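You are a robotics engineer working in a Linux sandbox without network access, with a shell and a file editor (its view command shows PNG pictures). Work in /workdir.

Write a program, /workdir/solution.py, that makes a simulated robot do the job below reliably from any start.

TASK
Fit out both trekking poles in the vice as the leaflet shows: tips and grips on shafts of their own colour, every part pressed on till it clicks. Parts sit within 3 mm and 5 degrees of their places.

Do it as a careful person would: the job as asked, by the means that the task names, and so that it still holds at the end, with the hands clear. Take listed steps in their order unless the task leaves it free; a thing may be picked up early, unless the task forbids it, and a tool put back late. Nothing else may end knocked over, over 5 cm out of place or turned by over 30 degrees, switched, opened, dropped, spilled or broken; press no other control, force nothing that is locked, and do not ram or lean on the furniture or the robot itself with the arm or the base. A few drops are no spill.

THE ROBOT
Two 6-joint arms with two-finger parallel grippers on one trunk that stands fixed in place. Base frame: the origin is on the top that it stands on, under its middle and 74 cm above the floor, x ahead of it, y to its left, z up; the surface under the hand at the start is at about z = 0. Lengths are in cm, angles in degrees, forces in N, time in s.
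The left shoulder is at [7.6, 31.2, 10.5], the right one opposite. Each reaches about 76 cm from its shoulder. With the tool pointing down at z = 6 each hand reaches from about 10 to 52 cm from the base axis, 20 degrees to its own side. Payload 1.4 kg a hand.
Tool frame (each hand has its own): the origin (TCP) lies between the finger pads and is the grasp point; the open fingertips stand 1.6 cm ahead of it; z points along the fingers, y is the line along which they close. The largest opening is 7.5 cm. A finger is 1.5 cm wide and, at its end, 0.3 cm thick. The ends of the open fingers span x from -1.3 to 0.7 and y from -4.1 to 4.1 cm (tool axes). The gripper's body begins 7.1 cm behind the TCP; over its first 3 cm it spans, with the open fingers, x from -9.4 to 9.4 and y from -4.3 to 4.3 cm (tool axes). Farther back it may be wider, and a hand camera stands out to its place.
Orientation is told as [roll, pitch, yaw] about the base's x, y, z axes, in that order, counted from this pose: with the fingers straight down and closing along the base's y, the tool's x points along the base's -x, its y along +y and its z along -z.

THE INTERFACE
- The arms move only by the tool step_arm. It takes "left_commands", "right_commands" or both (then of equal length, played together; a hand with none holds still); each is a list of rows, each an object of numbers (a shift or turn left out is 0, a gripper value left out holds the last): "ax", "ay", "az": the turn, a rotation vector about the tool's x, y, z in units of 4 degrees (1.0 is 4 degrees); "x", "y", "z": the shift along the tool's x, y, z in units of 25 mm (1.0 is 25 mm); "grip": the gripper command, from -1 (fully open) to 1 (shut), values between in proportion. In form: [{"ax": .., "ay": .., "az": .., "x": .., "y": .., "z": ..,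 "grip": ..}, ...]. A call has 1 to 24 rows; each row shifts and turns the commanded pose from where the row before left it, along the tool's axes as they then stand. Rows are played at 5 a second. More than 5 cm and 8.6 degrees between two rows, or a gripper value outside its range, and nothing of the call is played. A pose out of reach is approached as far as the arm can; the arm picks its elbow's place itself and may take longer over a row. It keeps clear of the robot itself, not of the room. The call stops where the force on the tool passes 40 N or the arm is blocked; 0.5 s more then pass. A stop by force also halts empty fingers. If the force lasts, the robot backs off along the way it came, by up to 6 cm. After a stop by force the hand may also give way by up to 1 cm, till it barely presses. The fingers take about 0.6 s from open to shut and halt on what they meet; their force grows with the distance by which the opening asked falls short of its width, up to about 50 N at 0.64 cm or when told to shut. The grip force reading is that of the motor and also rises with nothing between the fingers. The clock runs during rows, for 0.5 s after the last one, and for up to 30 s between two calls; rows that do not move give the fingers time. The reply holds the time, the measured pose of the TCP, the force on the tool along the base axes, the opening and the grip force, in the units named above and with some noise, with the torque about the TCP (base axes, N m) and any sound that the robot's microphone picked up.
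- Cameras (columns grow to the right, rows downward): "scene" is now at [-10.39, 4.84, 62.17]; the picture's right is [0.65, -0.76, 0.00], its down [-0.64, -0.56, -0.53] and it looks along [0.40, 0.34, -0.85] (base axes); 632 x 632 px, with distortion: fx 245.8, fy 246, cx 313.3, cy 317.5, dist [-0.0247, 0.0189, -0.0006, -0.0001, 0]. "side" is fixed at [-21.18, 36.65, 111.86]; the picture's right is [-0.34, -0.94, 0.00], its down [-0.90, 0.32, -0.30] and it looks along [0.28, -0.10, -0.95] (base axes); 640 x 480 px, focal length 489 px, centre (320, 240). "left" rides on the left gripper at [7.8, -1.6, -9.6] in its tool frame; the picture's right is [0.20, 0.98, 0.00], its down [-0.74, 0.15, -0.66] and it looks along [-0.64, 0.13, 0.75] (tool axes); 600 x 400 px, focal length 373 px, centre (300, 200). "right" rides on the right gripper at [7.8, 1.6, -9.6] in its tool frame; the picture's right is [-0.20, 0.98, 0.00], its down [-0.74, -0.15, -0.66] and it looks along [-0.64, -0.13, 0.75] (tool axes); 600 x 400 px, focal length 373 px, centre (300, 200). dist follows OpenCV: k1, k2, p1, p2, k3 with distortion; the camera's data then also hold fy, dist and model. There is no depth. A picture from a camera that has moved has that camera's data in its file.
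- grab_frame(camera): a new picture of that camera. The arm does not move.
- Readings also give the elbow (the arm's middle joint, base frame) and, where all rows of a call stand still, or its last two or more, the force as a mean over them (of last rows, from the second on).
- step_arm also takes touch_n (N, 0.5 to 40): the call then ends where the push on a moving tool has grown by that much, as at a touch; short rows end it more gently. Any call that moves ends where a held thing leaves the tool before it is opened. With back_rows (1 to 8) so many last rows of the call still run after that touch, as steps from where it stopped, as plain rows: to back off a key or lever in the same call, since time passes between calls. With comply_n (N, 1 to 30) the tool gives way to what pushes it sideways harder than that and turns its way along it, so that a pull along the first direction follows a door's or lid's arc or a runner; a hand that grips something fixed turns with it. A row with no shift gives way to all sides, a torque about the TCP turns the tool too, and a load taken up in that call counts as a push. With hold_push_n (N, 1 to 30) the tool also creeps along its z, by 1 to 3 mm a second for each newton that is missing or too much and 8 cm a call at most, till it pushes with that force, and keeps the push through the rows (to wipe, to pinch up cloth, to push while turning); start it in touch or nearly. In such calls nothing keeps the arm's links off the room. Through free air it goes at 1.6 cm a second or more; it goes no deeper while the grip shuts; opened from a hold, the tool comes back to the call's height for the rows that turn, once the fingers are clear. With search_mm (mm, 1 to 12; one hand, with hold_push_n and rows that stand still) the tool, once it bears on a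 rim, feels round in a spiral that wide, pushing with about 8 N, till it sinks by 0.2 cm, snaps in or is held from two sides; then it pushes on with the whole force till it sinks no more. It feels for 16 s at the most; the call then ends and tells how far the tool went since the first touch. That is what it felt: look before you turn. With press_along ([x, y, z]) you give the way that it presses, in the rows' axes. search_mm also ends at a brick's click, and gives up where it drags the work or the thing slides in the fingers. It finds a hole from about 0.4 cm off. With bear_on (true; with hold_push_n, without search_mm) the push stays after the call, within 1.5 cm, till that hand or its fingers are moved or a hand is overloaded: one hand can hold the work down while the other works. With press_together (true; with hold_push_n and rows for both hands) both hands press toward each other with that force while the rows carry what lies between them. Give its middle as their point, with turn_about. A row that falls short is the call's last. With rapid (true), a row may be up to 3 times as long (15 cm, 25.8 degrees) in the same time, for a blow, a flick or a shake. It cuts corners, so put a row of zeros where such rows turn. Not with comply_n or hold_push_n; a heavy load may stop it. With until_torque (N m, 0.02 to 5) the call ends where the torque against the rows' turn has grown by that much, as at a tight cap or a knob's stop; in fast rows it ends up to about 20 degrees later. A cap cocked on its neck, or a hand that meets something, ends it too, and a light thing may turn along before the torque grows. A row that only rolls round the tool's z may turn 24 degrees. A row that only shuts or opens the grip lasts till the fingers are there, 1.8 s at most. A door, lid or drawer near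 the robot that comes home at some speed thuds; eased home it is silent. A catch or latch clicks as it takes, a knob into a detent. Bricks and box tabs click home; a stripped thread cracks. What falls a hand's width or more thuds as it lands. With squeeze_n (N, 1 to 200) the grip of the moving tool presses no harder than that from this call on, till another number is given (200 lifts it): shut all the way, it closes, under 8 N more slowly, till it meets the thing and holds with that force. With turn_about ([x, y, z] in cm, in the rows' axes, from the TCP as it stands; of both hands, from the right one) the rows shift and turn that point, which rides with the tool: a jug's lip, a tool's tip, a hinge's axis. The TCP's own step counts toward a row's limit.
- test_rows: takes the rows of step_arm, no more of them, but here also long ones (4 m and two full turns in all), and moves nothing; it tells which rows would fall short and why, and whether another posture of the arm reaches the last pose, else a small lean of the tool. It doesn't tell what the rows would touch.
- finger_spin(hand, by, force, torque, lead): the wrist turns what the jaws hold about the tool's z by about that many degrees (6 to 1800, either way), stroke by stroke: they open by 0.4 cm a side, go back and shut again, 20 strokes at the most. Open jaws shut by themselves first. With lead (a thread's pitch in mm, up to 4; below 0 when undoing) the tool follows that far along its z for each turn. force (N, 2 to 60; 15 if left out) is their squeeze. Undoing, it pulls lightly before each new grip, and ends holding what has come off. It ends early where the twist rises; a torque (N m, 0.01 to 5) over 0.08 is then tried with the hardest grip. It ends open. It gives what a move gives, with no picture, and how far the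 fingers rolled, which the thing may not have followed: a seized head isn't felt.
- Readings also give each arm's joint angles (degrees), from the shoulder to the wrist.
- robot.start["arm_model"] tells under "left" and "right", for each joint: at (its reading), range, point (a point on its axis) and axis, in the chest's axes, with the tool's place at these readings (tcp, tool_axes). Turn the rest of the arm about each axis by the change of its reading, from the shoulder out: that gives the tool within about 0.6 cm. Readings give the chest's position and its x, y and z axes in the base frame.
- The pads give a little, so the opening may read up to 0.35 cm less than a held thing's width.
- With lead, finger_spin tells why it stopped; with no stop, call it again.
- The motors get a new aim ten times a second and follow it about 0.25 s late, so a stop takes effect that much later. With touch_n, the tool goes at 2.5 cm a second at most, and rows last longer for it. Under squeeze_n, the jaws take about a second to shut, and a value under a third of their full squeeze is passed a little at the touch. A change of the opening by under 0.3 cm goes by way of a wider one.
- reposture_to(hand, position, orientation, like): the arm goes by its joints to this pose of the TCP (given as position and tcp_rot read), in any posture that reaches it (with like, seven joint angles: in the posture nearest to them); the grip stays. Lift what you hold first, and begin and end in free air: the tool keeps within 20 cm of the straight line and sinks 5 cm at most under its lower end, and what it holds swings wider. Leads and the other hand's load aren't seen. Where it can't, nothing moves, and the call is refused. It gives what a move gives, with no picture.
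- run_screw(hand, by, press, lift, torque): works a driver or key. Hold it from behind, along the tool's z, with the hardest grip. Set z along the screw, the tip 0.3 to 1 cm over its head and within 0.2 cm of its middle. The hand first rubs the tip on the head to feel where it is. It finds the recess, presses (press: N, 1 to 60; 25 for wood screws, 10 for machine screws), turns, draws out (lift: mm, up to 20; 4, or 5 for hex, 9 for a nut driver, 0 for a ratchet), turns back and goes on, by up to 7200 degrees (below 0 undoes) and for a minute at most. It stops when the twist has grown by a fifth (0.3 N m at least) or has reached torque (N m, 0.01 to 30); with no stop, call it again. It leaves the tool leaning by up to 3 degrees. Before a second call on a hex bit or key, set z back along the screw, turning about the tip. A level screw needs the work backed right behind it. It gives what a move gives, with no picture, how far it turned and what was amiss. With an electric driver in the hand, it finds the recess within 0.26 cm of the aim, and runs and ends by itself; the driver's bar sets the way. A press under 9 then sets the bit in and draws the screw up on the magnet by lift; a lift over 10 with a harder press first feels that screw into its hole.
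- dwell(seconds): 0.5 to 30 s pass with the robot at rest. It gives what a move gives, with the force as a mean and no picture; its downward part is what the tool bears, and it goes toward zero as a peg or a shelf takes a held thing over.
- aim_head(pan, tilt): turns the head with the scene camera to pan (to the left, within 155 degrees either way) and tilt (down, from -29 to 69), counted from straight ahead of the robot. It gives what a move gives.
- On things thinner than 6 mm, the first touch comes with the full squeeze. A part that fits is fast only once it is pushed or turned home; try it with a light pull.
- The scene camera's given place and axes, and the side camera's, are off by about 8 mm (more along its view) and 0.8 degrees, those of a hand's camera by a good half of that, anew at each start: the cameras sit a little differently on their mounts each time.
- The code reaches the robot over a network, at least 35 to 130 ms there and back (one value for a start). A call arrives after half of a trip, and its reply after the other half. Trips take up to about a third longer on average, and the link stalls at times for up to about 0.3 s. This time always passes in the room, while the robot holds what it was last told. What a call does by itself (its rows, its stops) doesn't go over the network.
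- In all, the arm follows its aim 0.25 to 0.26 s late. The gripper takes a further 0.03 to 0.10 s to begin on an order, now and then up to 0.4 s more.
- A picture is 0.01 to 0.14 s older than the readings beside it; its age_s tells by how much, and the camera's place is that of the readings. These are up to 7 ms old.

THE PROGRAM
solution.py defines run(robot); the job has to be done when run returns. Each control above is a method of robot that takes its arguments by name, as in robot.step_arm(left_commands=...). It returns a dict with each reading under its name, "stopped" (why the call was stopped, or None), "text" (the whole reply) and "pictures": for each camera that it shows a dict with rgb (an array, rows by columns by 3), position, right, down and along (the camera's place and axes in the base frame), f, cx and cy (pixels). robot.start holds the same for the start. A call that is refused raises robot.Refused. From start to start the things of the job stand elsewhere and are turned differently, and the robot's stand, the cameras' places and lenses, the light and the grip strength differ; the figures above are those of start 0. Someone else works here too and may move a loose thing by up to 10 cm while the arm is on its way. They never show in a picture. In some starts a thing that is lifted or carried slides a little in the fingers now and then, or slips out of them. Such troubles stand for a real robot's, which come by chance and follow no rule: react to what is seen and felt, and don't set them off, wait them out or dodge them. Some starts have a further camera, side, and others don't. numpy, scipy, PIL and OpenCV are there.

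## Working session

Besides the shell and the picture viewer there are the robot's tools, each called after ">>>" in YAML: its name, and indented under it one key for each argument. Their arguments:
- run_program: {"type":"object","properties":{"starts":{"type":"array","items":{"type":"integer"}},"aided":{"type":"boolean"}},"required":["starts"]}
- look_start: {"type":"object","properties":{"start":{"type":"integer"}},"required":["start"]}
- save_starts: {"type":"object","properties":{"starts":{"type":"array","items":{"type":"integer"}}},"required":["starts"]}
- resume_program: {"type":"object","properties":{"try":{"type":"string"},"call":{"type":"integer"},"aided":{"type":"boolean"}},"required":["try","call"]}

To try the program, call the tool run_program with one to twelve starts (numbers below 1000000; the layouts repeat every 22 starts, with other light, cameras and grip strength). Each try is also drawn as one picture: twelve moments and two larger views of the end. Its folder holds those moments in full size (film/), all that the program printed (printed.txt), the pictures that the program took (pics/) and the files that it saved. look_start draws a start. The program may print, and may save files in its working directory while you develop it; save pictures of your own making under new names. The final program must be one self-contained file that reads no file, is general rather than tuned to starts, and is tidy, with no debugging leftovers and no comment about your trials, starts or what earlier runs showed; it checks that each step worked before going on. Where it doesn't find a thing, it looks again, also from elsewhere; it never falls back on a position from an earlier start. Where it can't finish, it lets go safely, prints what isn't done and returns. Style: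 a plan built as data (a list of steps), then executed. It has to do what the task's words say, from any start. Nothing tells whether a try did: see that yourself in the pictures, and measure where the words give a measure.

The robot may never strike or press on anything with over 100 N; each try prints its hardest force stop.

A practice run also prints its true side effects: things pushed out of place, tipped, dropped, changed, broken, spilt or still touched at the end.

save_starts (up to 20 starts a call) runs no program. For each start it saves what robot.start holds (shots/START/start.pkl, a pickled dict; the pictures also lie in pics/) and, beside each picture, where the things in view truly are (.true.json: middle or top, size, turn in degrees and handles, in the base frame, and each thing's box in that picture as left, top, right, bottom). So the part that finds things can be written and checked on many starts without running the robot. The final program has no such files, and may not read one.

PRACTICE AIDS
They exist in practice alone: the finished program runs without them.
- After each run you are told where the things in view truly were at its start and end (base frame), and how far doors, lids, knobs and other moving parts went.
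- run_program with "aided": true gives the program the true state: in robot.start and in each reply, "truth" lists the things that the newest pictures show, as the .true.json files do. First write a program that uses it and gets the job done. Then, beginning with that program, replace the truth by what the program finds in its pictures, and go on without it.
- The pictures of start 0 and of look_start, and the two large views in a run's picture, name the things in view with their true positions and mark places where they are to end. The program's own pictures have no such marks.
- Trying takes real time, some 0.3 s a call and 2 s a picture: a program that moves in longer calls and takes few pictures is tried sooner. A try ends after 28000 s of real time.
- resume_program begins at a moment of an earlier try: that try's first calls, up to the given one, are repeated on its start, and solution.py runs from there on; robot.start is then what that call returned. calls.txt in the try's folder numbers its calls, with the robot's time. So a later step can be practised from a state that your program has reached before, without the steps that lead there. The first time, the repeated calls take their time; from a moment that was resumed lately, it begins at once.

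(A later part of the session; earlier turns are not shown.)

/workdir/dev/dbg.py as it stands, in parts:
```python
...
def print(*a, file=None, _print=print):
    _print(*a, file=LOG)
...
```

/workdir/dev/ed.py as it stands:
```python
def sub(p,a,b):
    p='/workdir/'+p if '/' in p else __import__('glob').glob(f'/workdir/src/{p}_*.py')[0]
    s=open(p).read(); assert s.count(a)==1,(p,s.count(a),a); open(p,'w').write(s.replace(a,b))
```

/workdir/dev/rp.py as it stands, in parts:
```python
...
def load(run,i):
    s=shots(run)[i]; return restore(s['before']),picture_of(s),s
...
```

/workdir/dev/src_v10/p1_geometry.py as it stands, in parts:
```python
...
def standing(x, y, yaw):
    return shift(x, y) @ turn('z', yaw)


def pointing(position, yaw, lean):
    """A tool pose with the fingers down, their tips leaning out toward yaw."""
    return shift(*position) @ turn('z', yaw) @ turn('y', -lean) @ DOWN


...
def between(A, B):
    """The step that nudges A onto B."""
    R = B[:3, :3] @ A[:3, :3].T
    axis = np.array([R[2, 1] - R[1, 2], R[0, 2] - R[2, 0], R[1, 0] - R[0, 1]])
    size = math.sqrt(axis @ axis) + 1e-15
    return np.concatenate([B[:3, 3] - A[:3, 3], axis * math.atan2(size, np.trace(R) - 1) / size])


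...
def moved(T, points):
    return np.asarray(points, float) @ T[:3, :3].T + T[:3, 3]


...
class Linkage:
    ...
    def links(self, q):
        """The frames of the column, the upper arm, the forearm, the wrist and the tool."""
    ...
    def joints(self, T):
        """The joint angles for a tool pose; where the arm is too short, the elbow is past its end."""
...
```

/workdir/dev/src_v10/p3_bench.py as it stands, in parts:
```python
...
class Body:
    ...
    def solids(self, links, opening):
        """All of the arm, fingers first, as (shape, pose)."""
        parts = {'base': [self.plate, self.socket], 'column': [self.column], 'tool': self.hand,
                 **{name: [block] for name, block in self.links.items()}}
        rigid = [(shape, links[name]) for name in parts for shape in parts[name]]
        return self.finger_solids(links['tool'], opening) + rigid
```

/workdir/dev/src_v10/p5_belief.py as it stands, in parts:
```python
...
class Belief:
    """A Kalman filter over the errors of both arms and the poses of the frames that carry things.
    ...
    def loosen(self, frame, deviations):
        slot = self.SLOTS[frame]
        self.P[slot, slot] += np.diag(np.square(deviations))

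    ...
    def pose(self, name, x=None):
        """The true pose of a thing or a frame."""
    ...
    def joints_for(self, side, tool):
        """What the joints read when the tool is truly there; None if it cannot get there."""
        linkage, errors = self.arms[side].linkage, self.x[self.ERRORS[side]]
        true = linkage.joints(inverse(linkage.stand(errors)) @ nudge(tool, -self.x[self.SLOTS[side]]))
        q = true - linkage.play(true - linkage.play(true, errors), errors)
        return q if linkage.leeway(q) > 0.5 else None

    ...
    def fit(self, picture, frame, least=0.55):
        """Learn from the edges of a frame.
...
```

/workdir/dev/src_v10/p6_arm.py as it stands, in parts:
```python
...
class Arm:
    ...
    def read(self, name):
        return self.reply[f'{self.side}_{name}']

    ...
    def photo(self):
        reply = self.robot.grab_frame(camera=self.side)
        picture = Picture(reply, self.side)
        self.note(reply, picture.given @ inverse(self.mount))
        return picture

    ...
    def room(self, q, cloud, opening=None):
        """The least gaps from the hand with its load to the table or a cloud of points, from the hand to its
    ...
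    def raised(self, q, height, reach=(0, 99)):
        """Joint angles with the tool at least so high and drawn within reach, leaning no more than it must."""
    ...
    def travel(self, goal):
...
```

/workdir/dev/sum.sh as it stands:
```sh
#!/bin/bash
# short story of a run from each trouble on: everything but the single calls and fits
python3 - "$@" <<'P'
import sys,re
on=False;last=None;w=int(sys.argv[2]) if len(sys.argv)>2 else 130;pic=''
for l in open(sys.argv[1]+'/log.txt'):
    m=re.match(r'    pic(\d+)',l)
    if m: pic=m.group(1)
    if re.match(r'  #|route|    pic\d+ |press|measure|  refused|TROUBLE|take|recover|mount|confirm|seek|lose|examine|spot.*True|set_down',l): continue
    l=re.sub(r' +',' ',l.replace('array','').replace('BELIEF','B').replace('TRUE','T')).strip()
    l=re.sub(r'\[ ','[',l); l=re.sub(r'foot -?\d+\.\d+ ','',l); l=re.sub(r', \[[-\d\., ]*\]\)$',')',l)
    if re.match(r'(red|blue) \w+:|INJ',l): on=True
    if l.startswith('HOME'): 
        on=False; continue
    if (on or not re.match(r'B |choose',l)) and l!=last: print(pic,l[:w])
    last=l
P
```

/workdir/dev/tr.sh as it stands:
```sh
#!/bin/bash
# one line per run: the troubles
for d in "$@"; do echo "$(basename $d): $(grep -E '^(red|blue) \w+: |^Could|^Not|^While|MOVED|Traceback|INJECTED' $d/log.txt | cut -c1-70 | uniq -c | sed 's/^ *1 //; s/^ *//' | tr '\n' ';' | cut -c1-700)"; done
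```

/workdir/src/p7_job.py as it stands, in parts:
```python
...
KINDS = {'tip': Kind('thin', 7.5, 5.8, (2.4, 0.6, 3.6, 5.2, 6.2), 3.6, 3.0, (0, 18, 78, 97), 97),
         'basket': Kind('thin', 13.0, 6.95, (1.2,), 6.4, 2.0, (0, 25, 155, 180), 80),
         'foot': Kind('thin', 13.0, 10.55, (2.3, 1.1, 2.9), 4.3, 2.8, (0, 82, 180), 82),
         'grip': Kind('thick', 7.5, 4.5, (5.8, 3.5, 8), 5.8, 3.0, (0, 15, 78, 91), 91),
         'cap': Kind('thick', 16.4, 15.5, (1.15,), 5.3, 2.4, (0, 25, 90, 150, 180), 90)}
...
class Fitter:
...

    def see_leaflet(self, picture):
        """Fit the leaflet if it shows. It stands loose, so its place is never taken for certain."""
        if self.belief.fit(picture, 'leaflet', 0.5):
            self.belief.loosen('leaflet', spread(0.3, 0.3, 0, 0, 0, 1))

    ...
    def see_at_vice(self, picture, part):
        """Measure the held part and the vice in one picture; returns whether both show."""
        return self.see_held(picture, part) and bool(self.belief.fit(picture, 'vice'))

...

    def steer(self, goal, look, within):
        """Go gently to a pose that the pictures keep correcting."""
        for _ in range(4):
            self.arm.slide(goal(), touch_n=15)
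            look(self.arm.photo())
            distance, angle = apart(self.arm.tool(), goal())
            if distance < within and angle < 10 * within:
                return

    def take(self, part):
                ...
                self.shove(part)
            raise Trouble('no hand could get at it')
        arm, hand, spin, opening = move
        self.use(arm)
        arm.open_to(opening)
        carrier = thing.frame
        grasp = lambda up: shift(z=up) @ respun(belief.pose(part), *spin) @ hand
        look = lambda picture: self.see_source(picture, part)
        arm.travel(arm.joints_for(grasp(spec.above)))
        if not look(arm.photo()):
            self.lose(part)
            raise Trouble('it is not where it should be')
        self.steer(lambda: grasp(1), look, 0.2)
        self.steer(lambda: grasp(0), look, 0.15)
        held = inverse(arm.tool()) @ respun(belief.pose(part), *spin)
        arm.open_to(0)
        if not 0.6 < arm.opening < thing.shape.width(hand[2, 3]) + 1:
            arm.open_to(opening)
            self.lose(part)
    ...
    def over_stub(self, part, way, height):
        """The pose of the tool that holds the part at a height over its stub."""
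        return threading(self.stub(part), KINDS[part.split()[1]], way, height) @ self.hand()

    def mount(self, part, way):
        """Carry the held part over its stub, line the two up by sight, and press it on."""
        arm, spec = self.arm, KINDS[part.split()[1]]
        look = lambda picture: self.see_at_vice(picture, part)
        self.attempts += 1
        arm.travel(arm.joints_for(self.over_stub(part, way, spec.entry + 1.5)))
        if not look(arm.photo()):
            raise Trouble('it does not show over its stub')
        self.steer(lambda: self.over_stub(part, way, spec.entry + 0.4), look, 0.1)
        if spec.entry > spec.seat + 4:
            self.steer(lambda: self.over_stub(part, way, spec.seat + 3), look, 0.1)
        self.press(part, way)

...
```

```bash
cd /workdir && export OMP_NUM_THREADS=1; cat dev/ld.py; cat > dev/t_re.py <<'E'
exec(open('/workdir/dev/rp.py').read())
np.set_printoptions(precision=2,suppress=True)
for run,i,fr,side in (('032_start114',98,'blue','left'),('032_start89',60,'red','right')):
  for k in (0,3,5,8):
    B,p,s=load(run,i); B.loosen(side,k*B.STRAY); t0=B.pose(side); r=B.fit(p,fr); d=between(t0,B.pose(side))
    print(run,k,{str(a):round(float(b),2) for a,b in r.items()},d[:3],np.degrees(d[3:]))
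E
python3 dev/t_re.py
```

```text
import glob,pickle,sys,time,os
for f in sorted(glob.glob('/workdir/src/p*.py')): exec(compile(open(f).read(),f,'exec'))
np.set_printoptions(precision=2,suppress=True,linewidth=200)
def reading_of(r,h):
    a=r[h+'_tcp_rot']; return shift(*r[h+'_position'])@turn('z',a[2])@turn('y',a[1])@turn('x',a[0])@DOWN
032_start114 0 {} [0. 0. 0.] [0. 0. 0.]
032_start114 3 {'blue cap': 0.97, 'blue board': 0.96} [ 0.43  0.07 -0.05] [-0.02 -0.15  0.2 ]
032_start114 5 {'blue cap': 0.99, 'blue board': 0.97} [ 0.45  0.06 -0.07] [-0.09 -0.2   0.25]
032_start114 8 {'blue cap': 0.98, 'blue board': 0.97} [ 0.46  0.05 -0.08] [-0.11 -0.21  0.27]
032_start89 0 {} [0. 0. 0.] [0. 0. 0.]
032_start89 3 {'red grip': 1.0, 'red board': 0.93, 'red cap': 0.98} [-0.33 -0.   -0.05] [-0.06  0.03  0.12]
032_start89 5 {'red grip': 1.0, 'red board': 0.93, 'red cap': 0.98} [-0.34 -0.   -0.05] [-0.06  0.03  0.12]
032_start89 8 {'red grip': 1.0, 'red board': 0.93, 'red cap': 0.98} [-0.34 -0.   -0.05] [-0.06  0.03  0.13]
```

```bash
cd /workdir && python3 - <<'E'
exec(open('dev/ed.py').read())
sub('p7', '''    def see_leaflet(self, picture):
''', '''    def arrive(self, tool, look):
        """Travel to a true pose and look; if that fails, allow for the tool having strayed further than usual."""
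        self.arm.travel(self.arm.joints_for(tool))
        picture = self.arm.photo()
        if look(picture):
            return True
        self.belief.loosen(self.arm.side, 4 * Belief.STRAY)
        return look(picture)

    def see_leaflet(self, picture):
''')
sub('p7', '''        arm.travel(arm.joints_for(grasp(spec.above)))
        if not look(arm.photo()):
''', '''        if not self.arrive(grasp(spec.above), look):
''')
sub('p7', '''        arm, spec = self.arm, KINDS[part.split()[1]]
        look = lambda picture: self.see_at_vice(picture, part)
        self.attempts += 1
        arm.travel(arm.joints_for(self.over_stub(part, way, spec.entry + 1.5)))
        if not look(arm.photo()):
''', '''        spec, look = KINDS[part.split()[1]], lambda picture: self.see_at_vice(picture, part)
        self.attempts += 1
        if not self.arrive(self.over_stub(part, way, spec.entry + 1.5), look):
''')
# move arrive next to steer
s=open('src/p7_job.py').read()
a=s.index('    def arrive('); b=s.index('    def see_leaflet(')
blk=s[a:b]; s=s[:a]+s[b:]
s=s.replace('    def steer(self, goal, look, within):', blk+'    def steer(self, goal, look, within):')
open('src/p7_job.py','w').write(s)
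E
diff dev/src_v10/p7_job.py src/p7_job.py; dev/build.sh
```

```text
249a250,260
>     def see_bench(self, picture):
>         """Fit the vice and the boards; returns whether any of them shows."""
>         return any([self.belief.fit(picture, frame) for frame in ('vice', *COLOURS)])
> 
>     def see_source(self, picture, part):
>         """See a part that is about to be taken. Where something hides it, what stands around it has to do."""
>         frame = self.belief.things[part].frame
>         if frame == 'part' and len(self.belief.edges(picture, frame)['uv']) < 40:
>             return self.see_bench(picture)
>         return bool(self.check(picture, frame))
> 
294c305,307
<             if self.belief.settle(self.view(middle, height, aside), part, [*guesses, *others], 0.7):
---
>             picture = self.view(middle, height, aside)
>             if self.belief.settle(picture, part, [*guesses, *others], 0.7):
>                 self.see_bench(picture)
339,340c352
<                 for frame in ('vice', *COLOURS):
<                     belief.fit(picture, frame)
---
>                 self.see_bench(picture)
418a431,439
>     def arrive(self, tool, look):
>         """Travel to a true pose and look; if that fails, allow for the tool having strayed further than usual."""
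>         self.arm.travel(self.arm.joints_for(tool))
>         picture = self.arm.photo()
>         if look(picture):
>             return True
>         self.belief.loosen(self.arm.side, 4 * Belief.STRAY)
>         return look(picture)
> 
442,444c463,464
<         look = lambda picture: self.check(picture, carrier)
<         arm.travel(arm.joints_for(grasp(spec.above)))
<         if not look(arm.photo()):
---
>         look = lambda picture: self.see_source(picture, part)
>         if not self.arrive(grasp(spec.above), look):
514,515c534
<         arm, spec = self.arm, KINDS[part.split()[1]]
<         look = lambda picture: self.see_at_vice(picture, part)
---
>         spec, look = KINDS[part.split()[1]], lambda picture: self.see_at_vice(picture, part)
517,518c536
<         arm.travel(arm.joints_for(self.over_stub(part, way, spec.entry + 1.5)))
<         if not look(arm.photo()):
---
>         if not self.arrive(self.over_stub(part, way, spec.entry + 1.5), look):
```

>>> run_program:
  starts: [91,92,93,94,95,96,97,98,99,100,101,102]
  aided: true

```text
start 91: the program ran to its end; ended at 522 s after 486 calls; force stops 0; side effects: none; picture: runs/033_start91/film.png
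truly, at the start (base frame, cm): red pole tip middle [18.3, 13.1, 4.6], turned -83.0 degrees; mud basket middle [23.1, 19.7, 1.8], turned -83.0 degrees; rubber foot middle [16.6, 18.9, 2.8], turned -83.0 degrees; red pole grip middle [24.8, 13.8, 7.0], turned -83.0 degrees; grip cap middle [12.3, 14.9, 2.0], turned -83.0 degrees; blue pole tip middle [10.8, -45.4, 4.6], turned -89.0 degrees; mud basket middle [16.5, -51.2, 1.8], turned -89.0 degrees; rubber foot middle [10.0, -51.4, 2.8], turned -89.0 degrees; blue pole grip middle [17.3, -45.2, 7.0], turned -89.0 degrees; grip cap middle [5.1, -48.0, 2.0], turned -89.0 degrees; leaflet middle [39.8, -29.0, 13.3], turned -107.0 degrees; left peg board middle [19.0, 16.2, 1.3], turned -83.0 degrees; right peg board middle [11.9, -48.3, 1.3], turned -89.0 degrees
truly, at the end (base frame, cm): red pole tip middle [16.0, -3.5, 9.4], turned -27.0 degrees; mud basket middle [16.0, -3.5, 7.8], turned 142.0 degrees; rubber foot middle [16.0, -3.4, 12.4], turned -91.0 degrees; red pole grip middle [16.0, -12.5, 10.5], turned -89.0 degrees; grip cap middle [16.0, -12.5, 16.5], turned -126.0 degrees; blue pole tip middle [16.0, -21.5, 9.4], turned 82.0 degrees; mud basket middle [16.0, -21.5, 7.8], turned 10.0 degrees; rubber foot middle [16.1, -21.4, 12.4], turned 27.0 degrees; blue pole grip middle [16.0, -30.5, 10.5], turned -51.0 degrees; grip cap middle [16.0, -30.5, 16.5], turned 26.0 degrees; leaflet middle [39.8, -29.0, 13.3], turned -107.0 degrees; left peg board middle [19.0, 16.2, 1.3], turned -84.0 degrees; right peg board middle [11.9, -48.3, 1.3], turned -89.0 degrees

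start 92: the program ran to its end; ended at 490 s after 416 calls; force stops 0; side effects: none; picture: runs/033_start92/film.png
truly, at the start (base frame, cm): red pole tip middle [7.5, 47.5, 4.6], turned -94.0 degrees; mud basket middle [13.4, 53.1, 1.8], turned -94.0 degrees; rubber foot middle [6.9, 53.5, 2.8], turned -94.0 degrees; red pole grip middle [14.0, 47.1, 7.0], turned -94.0 degrees; grip cap middle [1.9, 50.3, 2.0], turned -94.0 degrees; blue pole tip middle [22.2, -8.1, 4.6], turned -84.0 degrees; mud basket middle [28.3, -13.5, 1.8], turned -84.0 degrees; rubber foot middle [21.9, -14.2, 2.8], turned -84.0 degrees; blue pole grip middle [28.7, -7.4, 7.0], turned -84.0 degrees; grip cap middle [16.7, -11.3, 2.0], turned -84.0 degrees; leaflet middle [39.8, 23.0, 13.3], turned -91.0 degrees; right peg board middle [23.5, -11.0, 1.3], turned -84.0 degrees; left peg board middle [8.7, 50.4, 1.3], turned -94.0 degrees
truly, at the end (base frame, cm): red pole tip middle [16.1, 36.5, 9.4], turned 176.0 degrees; mud basket middle [16.0, 36.5, 7.8], turned -107.0 degrees; rubber foot middle [16.1, 36.6, 12.4], turned -137.0 degrees; red pole grip middle [16.0, 27.5, 10.5], turned -148.0 degrees; grip cap middle [16.0, 27.5, 16.5], turned 119.0 degrees; blue pole tip middle [16.0, 18.5, 9.4], turned 3.0 degrees; mud basket middle [16.0, 18.5, 7.8], turned -36.0 degrees; rubber foot middle [16.1, 18.4, 12.4], turned -64.0 degrees; blue pole grip middle [16.0, 9.5, 10.5], turned 16.0 degrees; grip cap middle [16.0, 9.5, 16.5], turned -74.0 degrees; left peg board middle [8.7, 50.4, 1.3], turned -94.0 degrees; leaflet middle [39.8, 23.0, 13.3], turned -91.0 degrees; right peg board middle [23.5, -11.0, 1.3], turned -84.0 degrees

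start 93: the program ran to its end; ended at 457 s after 378 calls; force stops 0; side effects: none; picture: runs/033_start93/film.png
truly, at the start (base frame, cm): red pole tip middle [21.0, 5.8, 4.6], turned -123.0 degrees; mud basket middle [28.9, 7.9, 1.8], turned -123.0 degrees; rubber foot middle [23.4, 11.4, 2.8], turned -123.0 degrees; red pole grip middle [26.5, 2.3, 7.0], turned -123.0 degrees; grip cap middle [17.4, 11.0, 2.0], turned -123.0 degrees; blue pole tip middle [12.4, -48.9, 4.6], turned -84.0 degrees; mud basket middle [18.5, -54.3, 1.8], turned -84.0 degrees; rubber foot middle [12.1, -55.0, 2.8], turned -84.0 degrees; blue pole grip middle [18.8, -48.2, 7.0], turned -84.0 degrees; grip cap middle [6.9, -52.1, 2.0], turned -84.0 degrees; leaflet middle [41.6, -29.6, 13.3], turned -74.0 degrees; left peg board middle [23.4, 7.8, 1.3], turned -123.0 degrees; right peg board middle [13.7, -51.8, 1.3], turned -84.0 degrees
truly, at the end (base frame, cm): red pole tip middle [16.0, -3.4, 9.4], turned -163.0 degrees; mud basket middle [16.0, -3.5, 7.9], turned -70.0 degrees; rubber foot middle [16.1, -3.4, 12.5], turned -141.0 degrees; red pole grip middle [16.0, -12.5, 10.5], turned -120.0 degrees; grip cap middle [16.0, -12.5, 16.5], turned -131.0 degrees; blue pole tip middle [16.1, -21.5, 9.4], turned 77.0 degrees; mud basket middle [16.0, -21.5, 7.9], turned 11.0 degrees; rubber foot middle [16.1, -21.5, 12.5], turned 25.0 degrees; blue pole grip middle [16.0, -30.5, 10.5], turned -64.0 degrees; grip cap middle [16.0, -30.5, 16.5], turned 3.0 degrees; leaflet middle [41.6, -29.6, 13.3], turned -74.0 degrees; right peg board middle [13.7, -51.8, 1.3], turned -84.0 degrees; left peg board middle [23.4, 7.8, 1.3], turned -123.0 degrees

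start 94: the program ran to its end; ended at 476 s after 419 calls; force stops 0; side effects: none; picture: runs/033_start94/film.png
truly, at the start (base frame, cm): red pole tip middle [25.8, 11.0, 4.6], turned -72.0 degrees; mud basket middle [29.2, 18.4, 1.8], turned -72.0 degrees; rubber foot middle [23.0, 16.4, 2.8], turned -72.0 degrees; red pole grip middle [32.0, 13.0, 7.0], turned -72.0 degrees; grip cap middle [19.5, 11.6, 2.0], turned -72.0 degrees; blue pole tip middle [15.2, -44.9, 4.6], turned -76.0 degrees; mud basket middle [22.0, -49.3, 1.8], turned -76.0 degrees; rubber foot middle [15.7, -50.9, 2.8], turned -76.0 degrees; blue pole grip middle [21.5, -43.2, 7.0], turned -76.0 degrees; grip cap middle [10.2, -48.7, 2.0], turned -76.0 degrees; right peg board middle [16.9, -47.5, 1.3], turned -76.0 degrees; left peg board middle [25.8, 14.2, 1.3], turned -72.0 degrees
truly, at the end (base frame, cm): red pole tip middle [16.0, -3.5, 9.4], turned -18.0 degrees; mud basket middle [16.0, -3.5, 7.8], turned 143.0 degrees; rubber foot middle [16.1, -3.5, 12.4], turned -73.0 degrees; red pole grip middle [16.0, -12.5, 10.5], turned -70.0 degrees; grip cap middle [16.0, -12.5, 16.5], turned -77.0 degrees; blue pole tip middle [16.0, -21.5, 9.4], turned 81.0 degrees; mud basket middle [16.0, -21.5, 7.8], turned 4.0 degrees; rubber foot middle [16.1, -21.4, 12.4], turned 26.0 degrees; blue pole grip middle [16.0, -30.5, 10.5], turned -65.0 degrees; grip cap middle [16.0, -30.5, 16.5], turned 35.0 degrees; leaflet middle [43.3, -18.3, 13.3], turned -85.0 degrees; right peg board middle [16.9, -47.5, 1.3], turned -76.0 degrees; left peg board middle [25.8, 14.2, 1.3], turned -72.0 degrees

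start 95: the program ran to its end; ended at 506 s after 422 calls; force stops 0; side effects: none; picture: runs/033_start95/film.png
truly, at the start (base frame, cm): red pole tip middle [24.4, 8.3, 4.6], turned -107.0 degrees; mud basket middle [31.4, 12.5, 1.8], turned -107.0 degrees; rubber foot middle [25.2, 14.3, 2.8], turned -107.0 degrees; red pole grip middle [30.7, 6.4, 7.0], turned -107.0 degrees; grip cap middle [19.6, 12.3, 2.0], turned -107.0 degrees; blue pole tip middle [11.4, -46.9, 4.6], turned -110.0 degrees; mud basket middle [14.5, -54.4, 1.8], turned -110.0 degrees; rubber foot middle [8.4, -52.2, 2.8], turned -110.0 degrees; blue pole grip middle [17.5, -49.0, 7.0], turned -110.0 degrees; grip cap middle [5.1, -47.3, 2.0], turned -110.0 degrees; leaflet middle [40.1, -29.3, 13.3], turned -99.0 degrees; left peg board middle [26.2, 10.9, 1.3], turned -107.0 degrees; right peg board middle [11.3, -50.0, 1.3], turned -110.0 degrees
truly, at the end (base frame, cm): red pole tip middle [16.0, -3.4, 9.4], turned -166.0 degrees; mud basket middle [16.0, -3.5, 7.8], turned 145.0 degrees; rubber foot middle [16.0, -3.4, 12.4], turned -97.0 degrees; red pole grip middle [16.0, -12.5, 10.5], turned -103.0 degrees; grip cap middle [16.0, -12.5, 16.5], turned -119.0 degrees; blue pole tip middle [16.0, -21.5, 9.4], turned 78.0 degrees; mud basket middle [16.0, -21.5, 7.8], turned 13.0 degrees; rubber foot middle [16.0, -21.5, 12.4], turned 12.0 degrees; blue pole grip middle [16.0, -30.5, 10.5], turned -62.0 degrees; grip cap middle [16.0, -30.5, 16.5], turned 9.0 degrees; leaflet middle [40.1, -29.3, 13.3], turned -99.0 degrees; right peg board middle [11.3, -50.0, 1.3], turned -110.0 degrees; left peg board middle [26.3, 10.9, 1.3], turned -107.0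 degrees

start 96: the program ran to its end; ended at 500 s after 396 calls; force stops 0; side effects: none; picture: runs/033_start96/film.png
truly, at the start (base frame, cm): red pole tip middle [7.5, 48.5, 4.6], turned -76.0 degrees; mud basket middle [11.4, 55.7, 1.8], turned -76.0 degrees; rubber foot middle [5.1, 54.0, 2.8], turned -76.0 degrees; red pole grip middle [13.8, 50.1, 7.0], turned -76.0 degrees; grip cap middle [1.3, 49.5, 2.0], turned -76.0 degrees; blue pole tip middle [19.0, -8.4, 4.6], turned -84.0 degrees; mud basket middle [25.1, -13.7, 1.8], turned -84.0 degrees; rubber foot middle [18.7, -14.5, 2.8], turned -84.0 degrees; blue pole grip middle [25.4, -7.7, 7.0], turned -84.0 degrees; grip cap middle [13.5, -11.5, 2.0], turned -84.0 degrees; leaflet middle [45.8, 24.8, 13.3], turned -100.0 degrees; right peg board middle [20.3, -11.3, 1.3], turned -84.0 degrees; left peg board middle [7.8, 51.6, 1.3], turned -76.0 degrees
truly, at the end (base frame, cm): red pole tip middle [16.1, 36.5, 9.4], turned 177.0 degrees; mud basket middle [16.0, 36.5, 7.8], turned -106.0 degrees; rubber foot middle [16.1, 36.6, 12.4], turned -134.0 degrees; red pole grip middle [16.0, 27.5, 10.5], turned -142.0 degrees; grip cap middle [16.0, 27.5, 16.5], turned 142.0 degrees; blue pole tip middle [16.0, 18.4, 9.5], turned -4.0 degrees; mud basket middle [16.0, 18.5, 7.9], turned 5.0 degrees; rubber foot middle [16.1, 18.4, 12.5], turned -64.0 degrees; blue pole grip middle [16.0, 9.5, 10.5], turned -84.0 degrees; grip cap middle [16.0, 9.5, 16.5], turned -67.0 degrees; left peg board middle [7.8, 51.6, 1.3], turned -76.0 degrees; leaflet middle [45.8, 24.8, 13.3], turned -100.0 degrees; right peg board middle [20.3, -11.3, 1.3], turned -84.0 degrees

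start 97: the program ran to its end; ended at 457 s after 382 calls; force stops 0; side effects: none; picture: runs/033_start97/film.png
truly, at the start (base frame, cm): red pole tip middle [11.3, 54.1, 4.6], turned -72.0 degrees; mud basket middle [14.7, 61.5, 1.8], turned -72.0 degrees; rubber foot middle [8.5, 59.5, 2.8], turned -72.0 degrees; red pole grip middle [17.5, 56.0, 7.0], turned -72.0 degrees; grip cap middle [5.0, 54.6, 2.0], turned -72.0 degrees; blue pole tip middle [24.4, -5.6, 4.6], turned -125.0 degrees; mud basket middle [25.5, -13.6, 1.8], turned -125.0 degrees; rubber foot middle [20.1, -9.9, 2.8], turned -125.0 degrees; blue pole grip middle [29.7, -9.3, 7.0], turned -125.0 degrees; grip cap middle [18.2, -4.3, 2.0], turned -125.0 degrees; leaflet middle [38.4, 29.1, 13.3], turned -99.0 degrees; right peg board middle [23.5, -8.6, 1.3], turned -125.0 degrees; left peg board middle [11.3, 57.2, 1.3], turned -72.0 degrees
truly, at the end (base frame, cm): red pole tip middle [16.0, 36.5, 9.4], turned 173.0 degrees; mud basket middle [16.0, 36.5, 7.9], turned -112.0 degrees; rubber foot middle [16.0, 36.5, 12.5], turned -122.0 degrees; red pole grip middle [16.0, 27.5, 10.5], turned -123.0 degrees; grip cap middle [16.0, 27.5, 16.5], turned -177.0 degrees; blue pole tip middle [16.1, 18.5, 9.4], turned -6.0 degrees; mud basket middle [16.0, 18.5, 7.8], turned -30.0 degrees; rubber foot middle [16.1, 18.5, 12.4], turned -103.0 degrees; blue pole grip middle [16.0, 9.5, 10.5], turned -130.0 degrees; grip cap middle [16.0, 9.5, 16.5], turned -125.0 degrees; left peg board middle [11.4, 57.3, 1.3], turned -72.0 degrees; leaflet middle [38.4, 29.1, 13.3], turned -99.0 degrees; right peg board middle [23.5, -8.6, 1.3], turned -125.0 degrees

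start 98: the program ran to its end; ended at 503 s after 417 calls; force stops 0; side effects: none; picture: runs/033_start98/film.png
truly, at the start (base frame, cm): red pole tip middle [5.0, 45.3, 4.6], turned -62.0 degrees; mud basket middle [7.1, 53.2, 1.8], turned -62.0 degrees; rubber foot middle [1.3, 50.2, 2.8], turned -62.0 degrees; red pole grip middle [10.7, 48.3, 7.0], turned -62.0 degrees; grip cap middle [-1.3, 44.8, 2.0], turned -62.0 degrees; blue pole tip middle [16.6, -7.2, 4.6], turned -68.0 degrees; mud basket middle [24.0, -10.7, 1.8], turned -68.0 degrees; rubber foot middle [18.0, -13.2, 2.8], turned -68.0 degrees; blue pole grip middle [22.7, -4.8, 7.0], turned -68.0 degrees; grip cap middle [12.2, -11.7, 2.0], turned -68.0 degrees; leaflet middle [37.2, 33.8, 13.3], turned -83.0 degrees; left peg board middle [4.5, 48.4, 1.3], turned -62.0 degrees; right peg board middle [18.7, -9.6, 1.3], turned -68.0 degrees
truly, at the end (base frame, cm): red pole tip middle [16.0, 36.5, 9.4], turned -42.0 degrees; mud basket middle [16.0, 36.5, 7.8], turned -121.0 degrees; rubber foot middle [16.1, 36.5, 12.4], turned -130.0 degrees; red pole grip middle [16.0, 27.5, 10.5], turned -135.0 degrees; grip cap middle [16.0, 27.5, 16.5], turned -117.0 degrees; blue pole tip middle [16.1, 18.5, 9.4], turned 8.0 degrees; mud basket middle [16.0, 18.5, 7.8], turned -56.0 degrees; rubber foot middle [16.1, 18.4, 12.4], turned -62.0 degrees; blue pole grip middle [16.0, 9.5, 10.5], turned -68.0 degrees; grip cap middle [16.0, 9.5, 16.5], turned -50.0 degrees; left peg board middle [4.5, 48.4, 1.3], turned -62.0 degrees; leaflet middle [37.2, 33.8, 13.3], turned -83.0 degrees; right peg board middle [18.7, -9.6, 1.3], turned -68.0 degrees

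start 99: the program ran to its end; ended at 501 s after 440 calls; force stops 0; side effects: none; picture: runs/033_start99/film.png
truly, at the start (base frame, cm): red pole tip middle [6.8, 50.8, 4.6], turned -61.0 degrees; mud basket middle [8.6, 58.7, 1.8], turned -61.0 degrees; rubber foot middle [2.9, 55.5, 2.8], turned -61.0 degrees; red pole grip middle [12.4, 54.0, 7.0], turned -61.0 degrees; grip cap middle [0.5, 50.1, 2.0], turned -61.0 degrees; blue pole tip middle [16.4, -5.3, 4.6], turned -93.0 degrees; mud basket middle [21.5, -11.6, 1.8], turned -93.0 degrees; rubber foot middle [15.0, -11.3, 2.8], turned -93.0 degrees; blue pole grip middle [22.8, -5.7, 7.0], turned -93.0 degrees; grip cap middle [10.4, -7.5, 2.0], turned -93.0 degrees; leaflet middle [43.6, 13.2, 13.3], turned -89.0 degrees; right peg board middle [17.2, -8.4, 1.3], turned -93.0 degrees; left peg board middle [6.1, 53.9, 1.3], turned -61.0 degrees
truly, at the end (base frame, cm): red pole tip middle [16.0, 36.5, 9.5], turned 173.0 degrees; mud basket middle [16.0, 36.5, 7.9], turned -84.0 degrees; rubber foot middle [16.0, 36.5, 12.5], turned -124.0 degrees; red pole grip middle [16.0, 27.5, 10.5], turned -121.0 degrees; grip cap middle [16.0, 27.5, 16.5], turned -152.0 degrees; blue pole tip middle [16.0, 18.5, 9.4], turned -6.0 degrees; mud basket middle [16.0, 18.5, 7.8], turned -85.0 degrees; rubber foot middle [16.0, 18.4, 12.4], turned -65.0 degrees; blue pole grip middle [16.0, 9.5, 10.5], turned -92.0 degrees; grip cap middle [16.0, 9.5, 16.5], turned -74.0 degrees; left peg board middle [6.1, 53.9, 1.3], turned -61.0 degrees; right peg board middle [17.2, -8.4, 1.3], turned -93.0 degrees; leaflet middle [43.6, 13.2, 13.3], turned -89.0 degrees

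start 100: the program ran to its end; ended at 540 s after 803 calls; force stops 0; side effects: trek cap blue is still touched; picture: runs/033_start100/film.png
truly, at the start (base frame, cm): red pole tip middle [8.7, 52.9, 4.6], turned -71.0 degrees; mud basket middle [12.0, 60.4, 1.8], turned -71.0 degrees; rubber foot middle [5.8, 58.3, 2.8], turned -71.0 degrees; red pole grip middle [14.8, 55.0, 7.0], turned -71.0 degrees; grip cap middle [2.4, 53.4, 2.0], turned -71.0 degrees; blue pole tip middle [15.3, -8.0, 4.6], turned -89.0 degrees; mud basket middle [20.8, -14.0, 1.8], turned -89.0 degrees; rubber foot middle [14.3, -14.0, 2.8], turned -89.0 degrees; blue pole grip middle [21.8, -7.9, 7.0], turned -89.0 degrees; grip cap middle [9.5, -10.6, 2.0], turned -89.0 degrees; leaflet middle [40.8, 21.5, 13.3], turned -105.0 degrees; right peg board middle [16.3, -11.0, 1.3], turned -89.0 degrees; left peg board middle [8.6, 56.1, 1.3], turned -71.0 degrees
truly, at the end (base frame, cm): red pole tip middle [16.0, 36.5, 9.4], turned 173.0 degrees; mud basket middle [16.0, 36.5, 7.8], turned -83.0 degrees; rubber foot middle [16.1, 36.5, 12.4], turned -130.0 degrees; red pole grip middle [16.0, 27.5, 10.5], turned -132.0 degrees; grip cap middle [16.0, 27.5, 16.5], turned 172.0 degrees; blue pole tip middle [16.0, 18.4, 9.4], turned -8.0 degrees; mud basket middle [16.0, 18.5, 7.8], turned -61.0 degrees; rubber foot middle [16.1, 18.4, 12.4], turned -68.0 degrees; blue pole grip middle [16.0, 9.5, 10.5], turned -37.0 degrees; grip cap middle [17.6, 44.9, 20.8], turned 53.0 degrees; left peg board middle [8.6, 56.1, 1.3], turned -71.0 degrees; leaflet middle [40.8, 21.5, 13.3], turned -105.0 degrees; right peg board middle [16.3, -11.0, 1.3], turned -89.0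 degrees

start 101: the program ran to its end; ended at 453 s after 391 calls; force stops 0; side effects: none; picture: runs/033_start101/film.png
truly, at the start (base frame, cm): red pole tip middle [8.7, 49.3, 4.6], turned -72.0 degrees; mud basket middle [12.1, 56.7, 1.8], turned -72.0 degrees; rubber foot middle [5.9, 54.7, 2.8], turned -72.0 degrees; red pole grip middle [14.9, 51.3, 7.0], turned -72.0 degrees; grip cap middle [2.4, 49.9, 2.0], turned -72.0 degrees; blue pole tip middle [18.7, -5.8, 4.6], turned -98.0 degrees; mud basket middle [23.3, -12.6, 1.8], turned -98.0 degrees; rubber foot middle [16.9, -11.6, 2.8], turned -98.0 degrees; blue pole grip middle [25.2, -6.8, 7.0], turned -98.0 degrees; grip cap middle [12.6, -7.5, 2.0], turned -98.0 degrees; leaflet middle [43.6, 35.7, 13.3], turned -105.0 degrees; right peg board middle [19.3, -8.9, 1.3], turned -98.0 degrees; left peg board middle [8.8, 52.5, 1.3], turned -72.0 degrees
truly, at the end (base frame, cm): red pole tip middle [16.0, 36.5, 9.4], turned 175.0 degrees; mud basket middle [16.0, 36.5, 7.8], turned -95.0 degrees; rubber foot middle [16.0, 36.5, 12.4], turned -129.0 degrees; red pole grip middle [16.0, 27.5, 10.5], turned -124.0 degrees; grip cap middle [16.0, 27.5, 16.5], turned 148.0 degrees; blue pole tip middle [16.0, 18.4, 9.5], turned -6.0 degrees; mud basket middle [16.0, 18.5, 7.9], turned -72.0 degrees; rubber foot middle [16.1, 18.4, 12.5], turned -71.0 degrees; blue pole grip middle [16.0, 9.5, 10.5], turned -99.0 degrees; grip cap middle [16.0, 9.5, 16.5], turned -82.0 degrees; left peg board middle [8.7, 52.5, 1.3], turned -72.0 degrees; leaflet middle [43.6, 35.7, 13.3], turned -105.0 degrees; right peg board middle [19.3, -9.0, 1.3], turned -98.0 degrees

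start 102: the program ran to its end; ended at 763 s after 579 calls; force stops 0; side effects: none; picture: runs/033_start102/film.png
truly, at the start (base frame, cm): red pole tip middle [17.6, 0.1, 4.6], turned -72.0 degrees; mud basket middle [21.0, 7.5, 1.8], turned -72.0 degrees; rubber foot middle [14.8, 5.5, 2.8], turned -72.0 degrees; red pole grip middle [23.8, 2.1, 7.0], turned -72.0 degrees; grip cap middle [11.3, 0.7, 2.0], turned -72.0 degrees; blue pole tip middle [3.4, -54.4, 4.6], turned -94.0 degrees; mud basket middle [8.4, -60.9, 1.8], turned -94.0 degrees; rubber foot middle [1.9, -60.4, 2.8], turned -94.0 degrees; blue pole grip middle [9.9, -54.9, 7.0], turned -94.0 degrees; grip cap middle [-2.6, -56.5, 2.0], turned -94.0 degrees; leaflet middle [42.3, -37.6, 13.3], turned -106.0 degrees; left peg board middle [17.6, 3.2, 1.3], turned -72.0 degrees; right peg board middle [4.2, -57.5, 1.3], turned -94.0 degrees
truly, at the end (base frame, cm): red pole tip middle [16.0, -13.4, 9.5], turned 170.0 degrees; mud basket middle [16.0, -13.5, 7.9], turned -89.0 degrees; rubber foot middle [16.1, -13.4, 12.5], turned -90.0 degrees; red pole grip middle [16.0, -22.5, 10.5], turned -96.0 degrees; grip cap middle [16.0, -22.5, 16.5], turned -123.0 degrees; blue pole tip middle [16.0, -31.5, 9.4], turned -4.0 degrees; mud basket middle [16.0, -31.5, 7.8], turned -17.0 degrees; rubber foot middle [16.1, -31.5, 12.4], turned -19.0 degrees; blue pole grip middle [16.0, -40.5, 10.5], turned -66.0 degrees; grip cap middle [16.0, -40.5, 16.5], turned -33.0 degrees; leaflet middle [42.3, -37.6, 13.3], turned -106.0 degrees; left peg board middle [17.6, 3.2, 1.3], turned -72.0 degrees; right peg board middle [4.2, -57.5, 1.3], turned -94.0 degrees
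```

```bash
cd /workdir && export OMP_NUM_THREADS=1; dev/tr.sh runs/033*; dev/sum.sh runs/033_start100 120 | head -40; n=$(grep -n "take blue cap" runs/033_start100/log.txt | head -1 | cut -d: -f1); tail -n +$n runs/033_start100/log.txt | cut -c1-190 | uniq -c | head -90
```

```text
033_start100: 25 blue cap: there is nowhere to put it;Could not fit the blue cap: there is nowhere to put it.;While giving up: there is nowhere to put it;Not done: fit the blue cap, take the hands clear;
033_start101: 
033_start102: red tip: it has slipped out of the fingers;red tip: the arm was stopped: stopped in row 1 (right hand): the held ;blue tip: it has slipped out of the fingers;blue tip: the fingers did not close on it;blue tip: it has slipped out of the fingers;
033_start91: 
033_start92: 
033_start93: 
033_start94: 
033_start95: 
033_start96: blue basket: a pose is out of reach;
033_start97: 
033_start98: 
033_start99: 
 DROPS {}
53 straighten red foot
66 straighten blue foot
100 blue cap: there is nowhere to put it
100 Could not fit the blue cap: there is nowhere to put it.
100 While giving up: there is nowhere to put it
100 Not done: fit the blue cap, take the hands clear
100 real time 1082.2044794559479
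      1 take blue cap
      1 route [19.12 19.12 10.    6.09]
      1 route [19.12 22.   20.21]
      1 choose blue cap left lean 10 hold 2.0 twist 0 roll 0
      1 measure blue 17
      1 route [19.12 22.   22.   22.  ]
      2 route [19.12 22.   22.   17.22]
      1   #352 t=431 L 4 rows   [16.   27.08 21.94] F [-0.1 -0.6 -2.1] w 5.26 0.0 
      1   #353 t=435 L 19 rows   [ 9.86  0.64 22.18] F [-1.1  1.4 -1.4] w 5.26 0.0 
      1   #354 t=437 L 6 rows   [ 9.9  0.5 17.2] F [ 1.3 -3.6  1.3] w 5.26 0.1 
      1     pic96 blue  [ 0.1   0.04  0.    0.01 -0.12 -0.01] ok 1.00 n=86 
      1     pic96 leaflet [0. 0. 0. 0. 0. 0.] FAILED 0.33 n=15 
      1 route [17.2  6.1]
      1 route [17.2  22.   22.   20.21]
      1 choose blue cap left lean 10 hold 2.0 twist 0 roll 0
      1   #358 t=439 L 1 rows  grip -0.41 [ 9.91  0.54 17.16] F [ 1.3 -2.   0.2] w 5.26 0.1 
      1 route [17.16  6.1 ]
      1   #359 t=442 L 10 rows   [  8.47 -11.76   6.12] F [ 0.5  1.8 -0.3] w 5.26 0.1 
      1     pic97 blue  [ 0.19  0.04 -0.    0.04 -0.14  0.14] ok 0.97 n=159 
      1   #361 t=443 L 2 rows {'touch_n': 15}  [  8.08 -12.05   4.72] F [ 1.1  3.9 -0.4] w 5.26 0.0 
      1     pic98 blue  [ 0.03  0.02 -0.01  0.02 -0.04  0.07] ok 0.92 n=179 
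      1   #363 t=444 L 2 rows {'touch_n': 15}  [  8.17 -11.89   3.68] F [-0.3  2.8 -1.6] w 5.26 0.0 
      1     pic99 blue  [-0.08 -0.01 -0.   -0.02 -0.04 -0.07] ok 0.95 n=189 
      1   #365 t=446 L 1 rows  grip 1.00 [  8.13 -11.85   3.64] F [0.3 0.3 0.1] w 3.5 59.8 
      1   #366 t=448 L 7 rows   [  8.18 -11.88   6.46] F [-0.2  0.1 -1.4] w 3.5 60.0 
      1     pic100 part  [-0.08 -0.   -0.11 -0.11 -0.71  0.  ] ok 1.00 n=70 
      1     pic100 shading -0.42
      1     pic100 blue  [ 0.08  0.01 -0.02  0.02  0.03 -0.08] ok 0.91 n=65 
      1     BELIEF blue cap [  8.79 -10.9    4.86] foot 3.85 tilt 0.6 TRUE ([9.4, -10.6, 4.8], 0, [3.8, 5.8])
     16   refused: m would meet the other arm; short by 1.0 cm and 1.0 degrees; another posture of the arm reaches the last pose)
      1 blue cap: there is nowhere to put it
      1 recover blue cap
      1   #384 t=452 L 6 rows   [  8.21 -11.89   8.93] F [-0.1  3.1 -0.4] w 3.5 60.2 
     16   refused: m would meet the other arm; short by 2.1 cm and 2.0 degrees; another posture of the arm reaches the last pose)
      1 blue cap: there is nowhere to put it
      1 recover blue cap
      1   #401 t=456 L 6 rows   [  8.15 -11.87  11.2 ] F [ 0.2  0.8 -2.2] w 3.5 59.5 
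     16   refused: m would meet the other arm; short by 0.9 cm and 1.0 degrees; another posture of the arm reaches the last pose)
      1 blue cap: there is nowhere to put it
      1 recover blue cap
      1   #418 t=459 L 6 rows   [  8.14 -11.89  12.53] F [ 0.9  1.7 -0.9] w 3.5 60.0 {'left hand out of reach, approached as far as the arm can': 'row 4 (row 4: the arm would meet the other arm; sho
     16   refused: m would meet the other arm; short by 2.4 cm and 3.0 degrees; another posture of the arm reaches the last pose)
      1 blue cap: there is nowhere to put it
      1 recover blue cap
      1   #435 t=462 L 6 rows   [  8.14 -11.9   12.53] F [-0.2  2.5 -0.7] w 3.5 59.8 {'left hand out of reach, approached as far as the arm can': 'row 2 (row 2: the arm would meet the other arm; sho
     16   refused: m would meet the other arm; short by 2.4 cm and 3.0 degrees; another posture of the arm reaches the last pose)
      1 blue cap: there is nowhere to put it
      1 recover blue cap
      1   #452 t=465 L 6 rows   [  8.14 -11.9   12.53] F [ 0.3  0.9 -0.5] w 3.5 60.1 {'left hand out of reach, approached as far as the arm can': 'row 2 (row 2: the arm would meet the other arm; sho
     16   refused: m would meet the other arm; short by 2.4 cm and 3.0 degrees; another posture of the arm reaches the last pose)
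      1 blue cap: there is nowhere to put it
      1 recover blue cap
      1   #469 t=468 L 6 rows   [  8.14 -11.91  12.53] F [ 0.2  1.6 -0.5] w 3.5 59.7 {'left hand out of reach, approached as far as the arm can': 'row 2 (row 2: the arm would meet the other arm; sho
     16   refused: m would meet the other arm; short by 2.4 cm and 3.0 degrees; another posture of the arm reaches the last pose)
      1 blue cap: there is nowhere to put it
      1 recover blue cap
      1   #486 t=471 L 6 rows   [  8.14 -11.91  12.53] F [ 0.1  2.  -0.4] w 3.5 60.4 {'left hand out of reach, approached as far as the arm can': 'row 2 (row 2: the arm would meet the other arm; sho
     16   refused: m would meet the other arm; short by 2.4 cm and 3.0 degrees; another posture of the arm reaches the last pose)
      1 blue cap: there is nowhere to put it
      1 recover blue cap
      1   #503 t=474 L 6 rows   [  8.14 -11.91  12.52] F [ 0.1  0.7 -0.2] w 3.5 60.0 {'left hand out of reach, approached as far as the arm can': 'row 2 (row 2: the arm would meet the other arm; sho
     16   refused: m would meet the other arm; short by 2.4 cm and 3.0 degrees; another posture of the arm reaches the last pose)
      1 blue cap: there is nowhere to put it
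      1 recover blue cap
      1   #520 t=477 L 6 rows   [  8.14 -11.91  12.52] F [-0.6  1.3 -0.4] w 3.5 59.8 {'left hand out of reach, approached as far as the arm can': 'row 2 (row 2: the arm would meet the other arm; sho
     16   refused: m would meet the other arm; short by 2.4 cm and 3.0 degrees; another posture of the arm reaches the last pose)
      1 blue cap: there is nowhere to put it
      1 recover blue cap
      1   #537 t=480 L 6 rows   [  8.14 -11.91  12.52] F [ 0.1  0.5 -0.7] w 3.5 60.6 {'left hand out of reach, approached as far as the arm can': 'row 2 (row 2: the arm would meet the other arm; sho
     16   refused: m would meet the other arm; short by 2.4 cm and 3.0 degrees; another posture of the arm reaches the last pose)
      1 blue cap: there is nowhere to put it
      1 recover blue cap
      1   #554 t=483 L 6 rows   [  8.14 -11.91  12.52] F [0.2 1.  0. ] w 3.5 59.9 {'left hand out of reach, approached as far as the arm can': 'row 2 (row 2: the arm would meet the other arm; short 
     16   refused: m would meet the other arm; short by 2.4 cm and 3.0 degrees; another posture of the arm reaches the last pose)
      1 blue cap: there is nowhere to put it
      1 recover blue cap
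      1   #571 t=486 L 6 rows   [  8.14 -11.91  12.51] F [ 0.4 -0.1 -0.2] w 3.5 59.9 {'left hand out of reach, approached as far as the arm can': 'row 2 (row 2: the arm would meet the other arm; sho
     16   refused: m would meet the other arm; short by 2.4 cm and 3.0 degrees; another posture of the arm reaches the last pose)
      1 blue cap: there is nowhere to put it
      1 recover blue cap
      1   #588 t=489 L 6 rows   [  8.14 -11.91  12.51] F [-0.8  0.6 -0.6] w 3.5 60.2 {'left hand out of reach, approached as far as the arm can': 'row 2 (row 2: the arm would meet the other arm; sho
     16   refused: m would meet the other arm; short by 2.4 cm and 3.0 degrees; another posture of the arm reaches the last pose)
      1 blue cap: there is nowhere to put it
      1 recover blue cap
      1   #605 t=492 L 6 rows   [  8.14 -11.91  12.51] F [-0.3  0.6  0. ] w 3.5 59.9 {'left hand out of reach, approached as far as the arm can': 'row 2 (row 2: the arm would meet the other arm; sho
     16   refused: m would meet the other arm; short by 2.4 cm and 3.0 degrees; another posture of the arm reaches the last pose)
      1 blue cap: there is nowhere to put it
      1 recover blue cap
      1   #622 t=496 L 6 rows   [  8.14 -11.91  12.51] F [0.1 0.8 0.8] w 3.5 59.6 {'left hand out of reach, approached as far as the arm can': 'row 2 (row 2: the arm would meet the other arm; short 
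     16   refused: m would meet the other arm; short by 2.4 cm and 3.0 degrees; another posture of the arm reaches the last pose)
```

```bash
cd /workdir && export OMP_NUM_THREADS=1; grep -h "refused:" runs/0[23]*/log.txt | sed 's/[0-9.]\+/N/g' | grep -o "would meet[a-z ]*\|joint[a-z N]*\|out of[a-z ]*" | sort | uniq -c | sort -rn | head; grep -c "meet the other arm" runs/0[23]*/log.txt | grep -v ":0"; grep -c "approached as far" runs/0[23]*/log.txt | grep -v ":0"; cat > dev/t_o.py <<'E'
exec(open('/workdir/dev/rp.py').read())
B,p,s=load('033_start100',100)
L,R=B.arms['left'],B.arms['right']
print(L.q,R.q)
for n,T in B.links('right',R.q).items(): print(n,T[:3,3])
for n,T in B.links('left',L.q).items(): print(n,T[:3,3])
cloud=np.concatenate([moved(T,sh.cloud) for sh,T in R.solids(R.q)])
for z in (6.5,9,11.2,12.53,15,18,22):
    q=L.raised(L.q,z); pts=[moved(T,sh.cloud) for sh,T in L.solids(q)]
    t=cKDTree(cloud); d=[t.query(P)[0].min() for P in pts]; k=int(np.argmin(d))
    print(z,L.room(q,cloud),np.round(d,1),cloud[t.query(pts[k])[1][t.query(pts[k])[0].argmin()]])
for reach in (19,22,25,28,31):
  for h,lean in ((22,15),(22,30),(26,30)):
    print(reach,h,lean,R.linkage.joints(standing(6,-30,-55)@pointing((reach,0,h),0,lean)))
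E
python3 dev/t_o.py; ls runs/033_start100/film
```

```text
    805 would meet the other arm
runs/022_start34/log.txt:15
runs/022_start39/log.txt:12
runs/025_start48/log.txt:2
runs/026_start56/log.txt:5
runs/026_start62/log.txt:14
runs/027_start56/log.txt:15
runs/027_start65/log.txt:262
runs/028_start67/log.txt:2
runs/028_start70/log.txt:56
runs/030_start78/log.txt:11
runs/032_start84/log.txt:3
runs/033_start100/log.txt:431
runs/024_start45/log.txt:2
runs/025_start48/log.txt:4
runs/026_start56/log.txt:2
runs/027_start56/log.txt:1
runs/028_start70/log.txt:1
runs/033_start100/log.txt:23
[86.59 29.91 79.63 56.19 88.53 -0.77] [-54.96 -17.2   96.09  86.12  90.03  -0.25]
base [0. 0. 0.]
column [  6. -30.   0.]
upper [  7.18 -31.61  10.5 ]
fore [  2.8  -25.62  35.84]
wrist [ 16.41 -44.25  46.04]
tool [ 17.13 -44.84  21.63]
base [0. 0. 0.]
column [ 6. 30.  0.]
upper [ 6.14 28.   10.5 ]
fore [ 7.08 14.42 33.12]
wrist [  8.8  -10.57  30.19]
tool [  8.76 -10.42   5.76]
6.5 [5.   5.   2.17 5.  ] [10.   9.7  9.3  9.7  9.2  7.8 40.4 43.5 46.1  7.1  8.7 15.4 22.  31.8  7.2  2.8] [  5.88 -24.07  23.24]
9 [4.37 5.   1.65 5.  ] [11.3 11.1  8.9 10.8 10.3  7.6 40.4 43.5 46.1  6.6  8.1 14.8 22.7 31.9  6.3  2.2] [  5.25 -23.21  26.9 ]
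11.2 [2.21 5.   1.39 5.  ] [12.2 11.   8.6 11.8 10.   7.1 40.4 43.5 46.1  6.1  7.6 14.4 22.2 31.9  6.   1.8] [  5.25 -23.21  26.9 ]
12.53 [2.79 5.   1.15 5.  ] [12.9 10.8  8.5 12.5  9.7  6.7 40.4 43.5 46.1  5.8  7.3 14.2 21.9 31.8  6.   1.8] [  5.25 -23.21  26.9 ]
15 [2.12 5.   1.38 5.  ] [13.2 10.4  8.3 12.4  9.1  6.1 40.4 43.5 46.1  5.1  6.3 13.7 21.3 31.3  5.9  1.6] [  4.62 -22.34  30.56]
18 [2.23 5.   1.65 5.  ] [12.8 10.2  8.3 11.7  8.6  5.7 40.4 43.5 46.1  4.9  6.8 13.8 21.3 31.7  7.1  2.1] [  3.96 -20.43  36.73]
22 [2.37 5.   2.07 5.  ] [12.3 10.3  8.7 11.   8.2  5.6 40.4 43.5 46.1  4.9  7.3 14.3 21.4 33.4  9.2  2.4] [  3.77 -20.16  38.58]
19 22 15 [-55.   -17.27  96.08  86.19  90.    -0.  ]
19 22 30 [-55.   -30.73 106.55  74.17  90.     0.  ]
19 26 30 [-55.   -26.12  93.94  82.19  90.     0.  ]
22 22 15 [-55.   -11.24  91.75  84.49  90.    -0.  ]
22 22 30 [-55.   -24.89 103.89  70.99  90.     0.  ]
22 26 30 [-55.   -20.66  91.23  79.43  90.     0.  ]
25 22 15 [-55.    -5.03  86.54  83.49  90.    -0.  ]
25 22 30 [-55.   -18.91 100.46  68.45  90.     0.  ]
25 26 30 [-55.   -14.96  87.69  77.28  90.     0.  ]
28 22 15 [-55.     1.4   80.33  83.26  90.    -0.  ]
28 22 30 [-55.   -12.81  96.23  66.58  90.     0.  ]
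28 26 30 [-55.    -9.04  83.26  75.79  90.     0.  ]
31 22 15 [-55.     8.17  72.92  83.9   90.    -0.  ]
31 22 30 [-55.    -6.59  91.17  65.41  90.     0.  ]
31 26 30 [-55.    -2.85  77.83  75.02  90.     0.  ]
00_0s.png
01_25s.png
02_49s.png
03_80s.png
04_105s.png
05_135s.png
06_172s.png
07_220s.png
08_273s.png
09_365s.png
10_452s.png
11_540s.png
```

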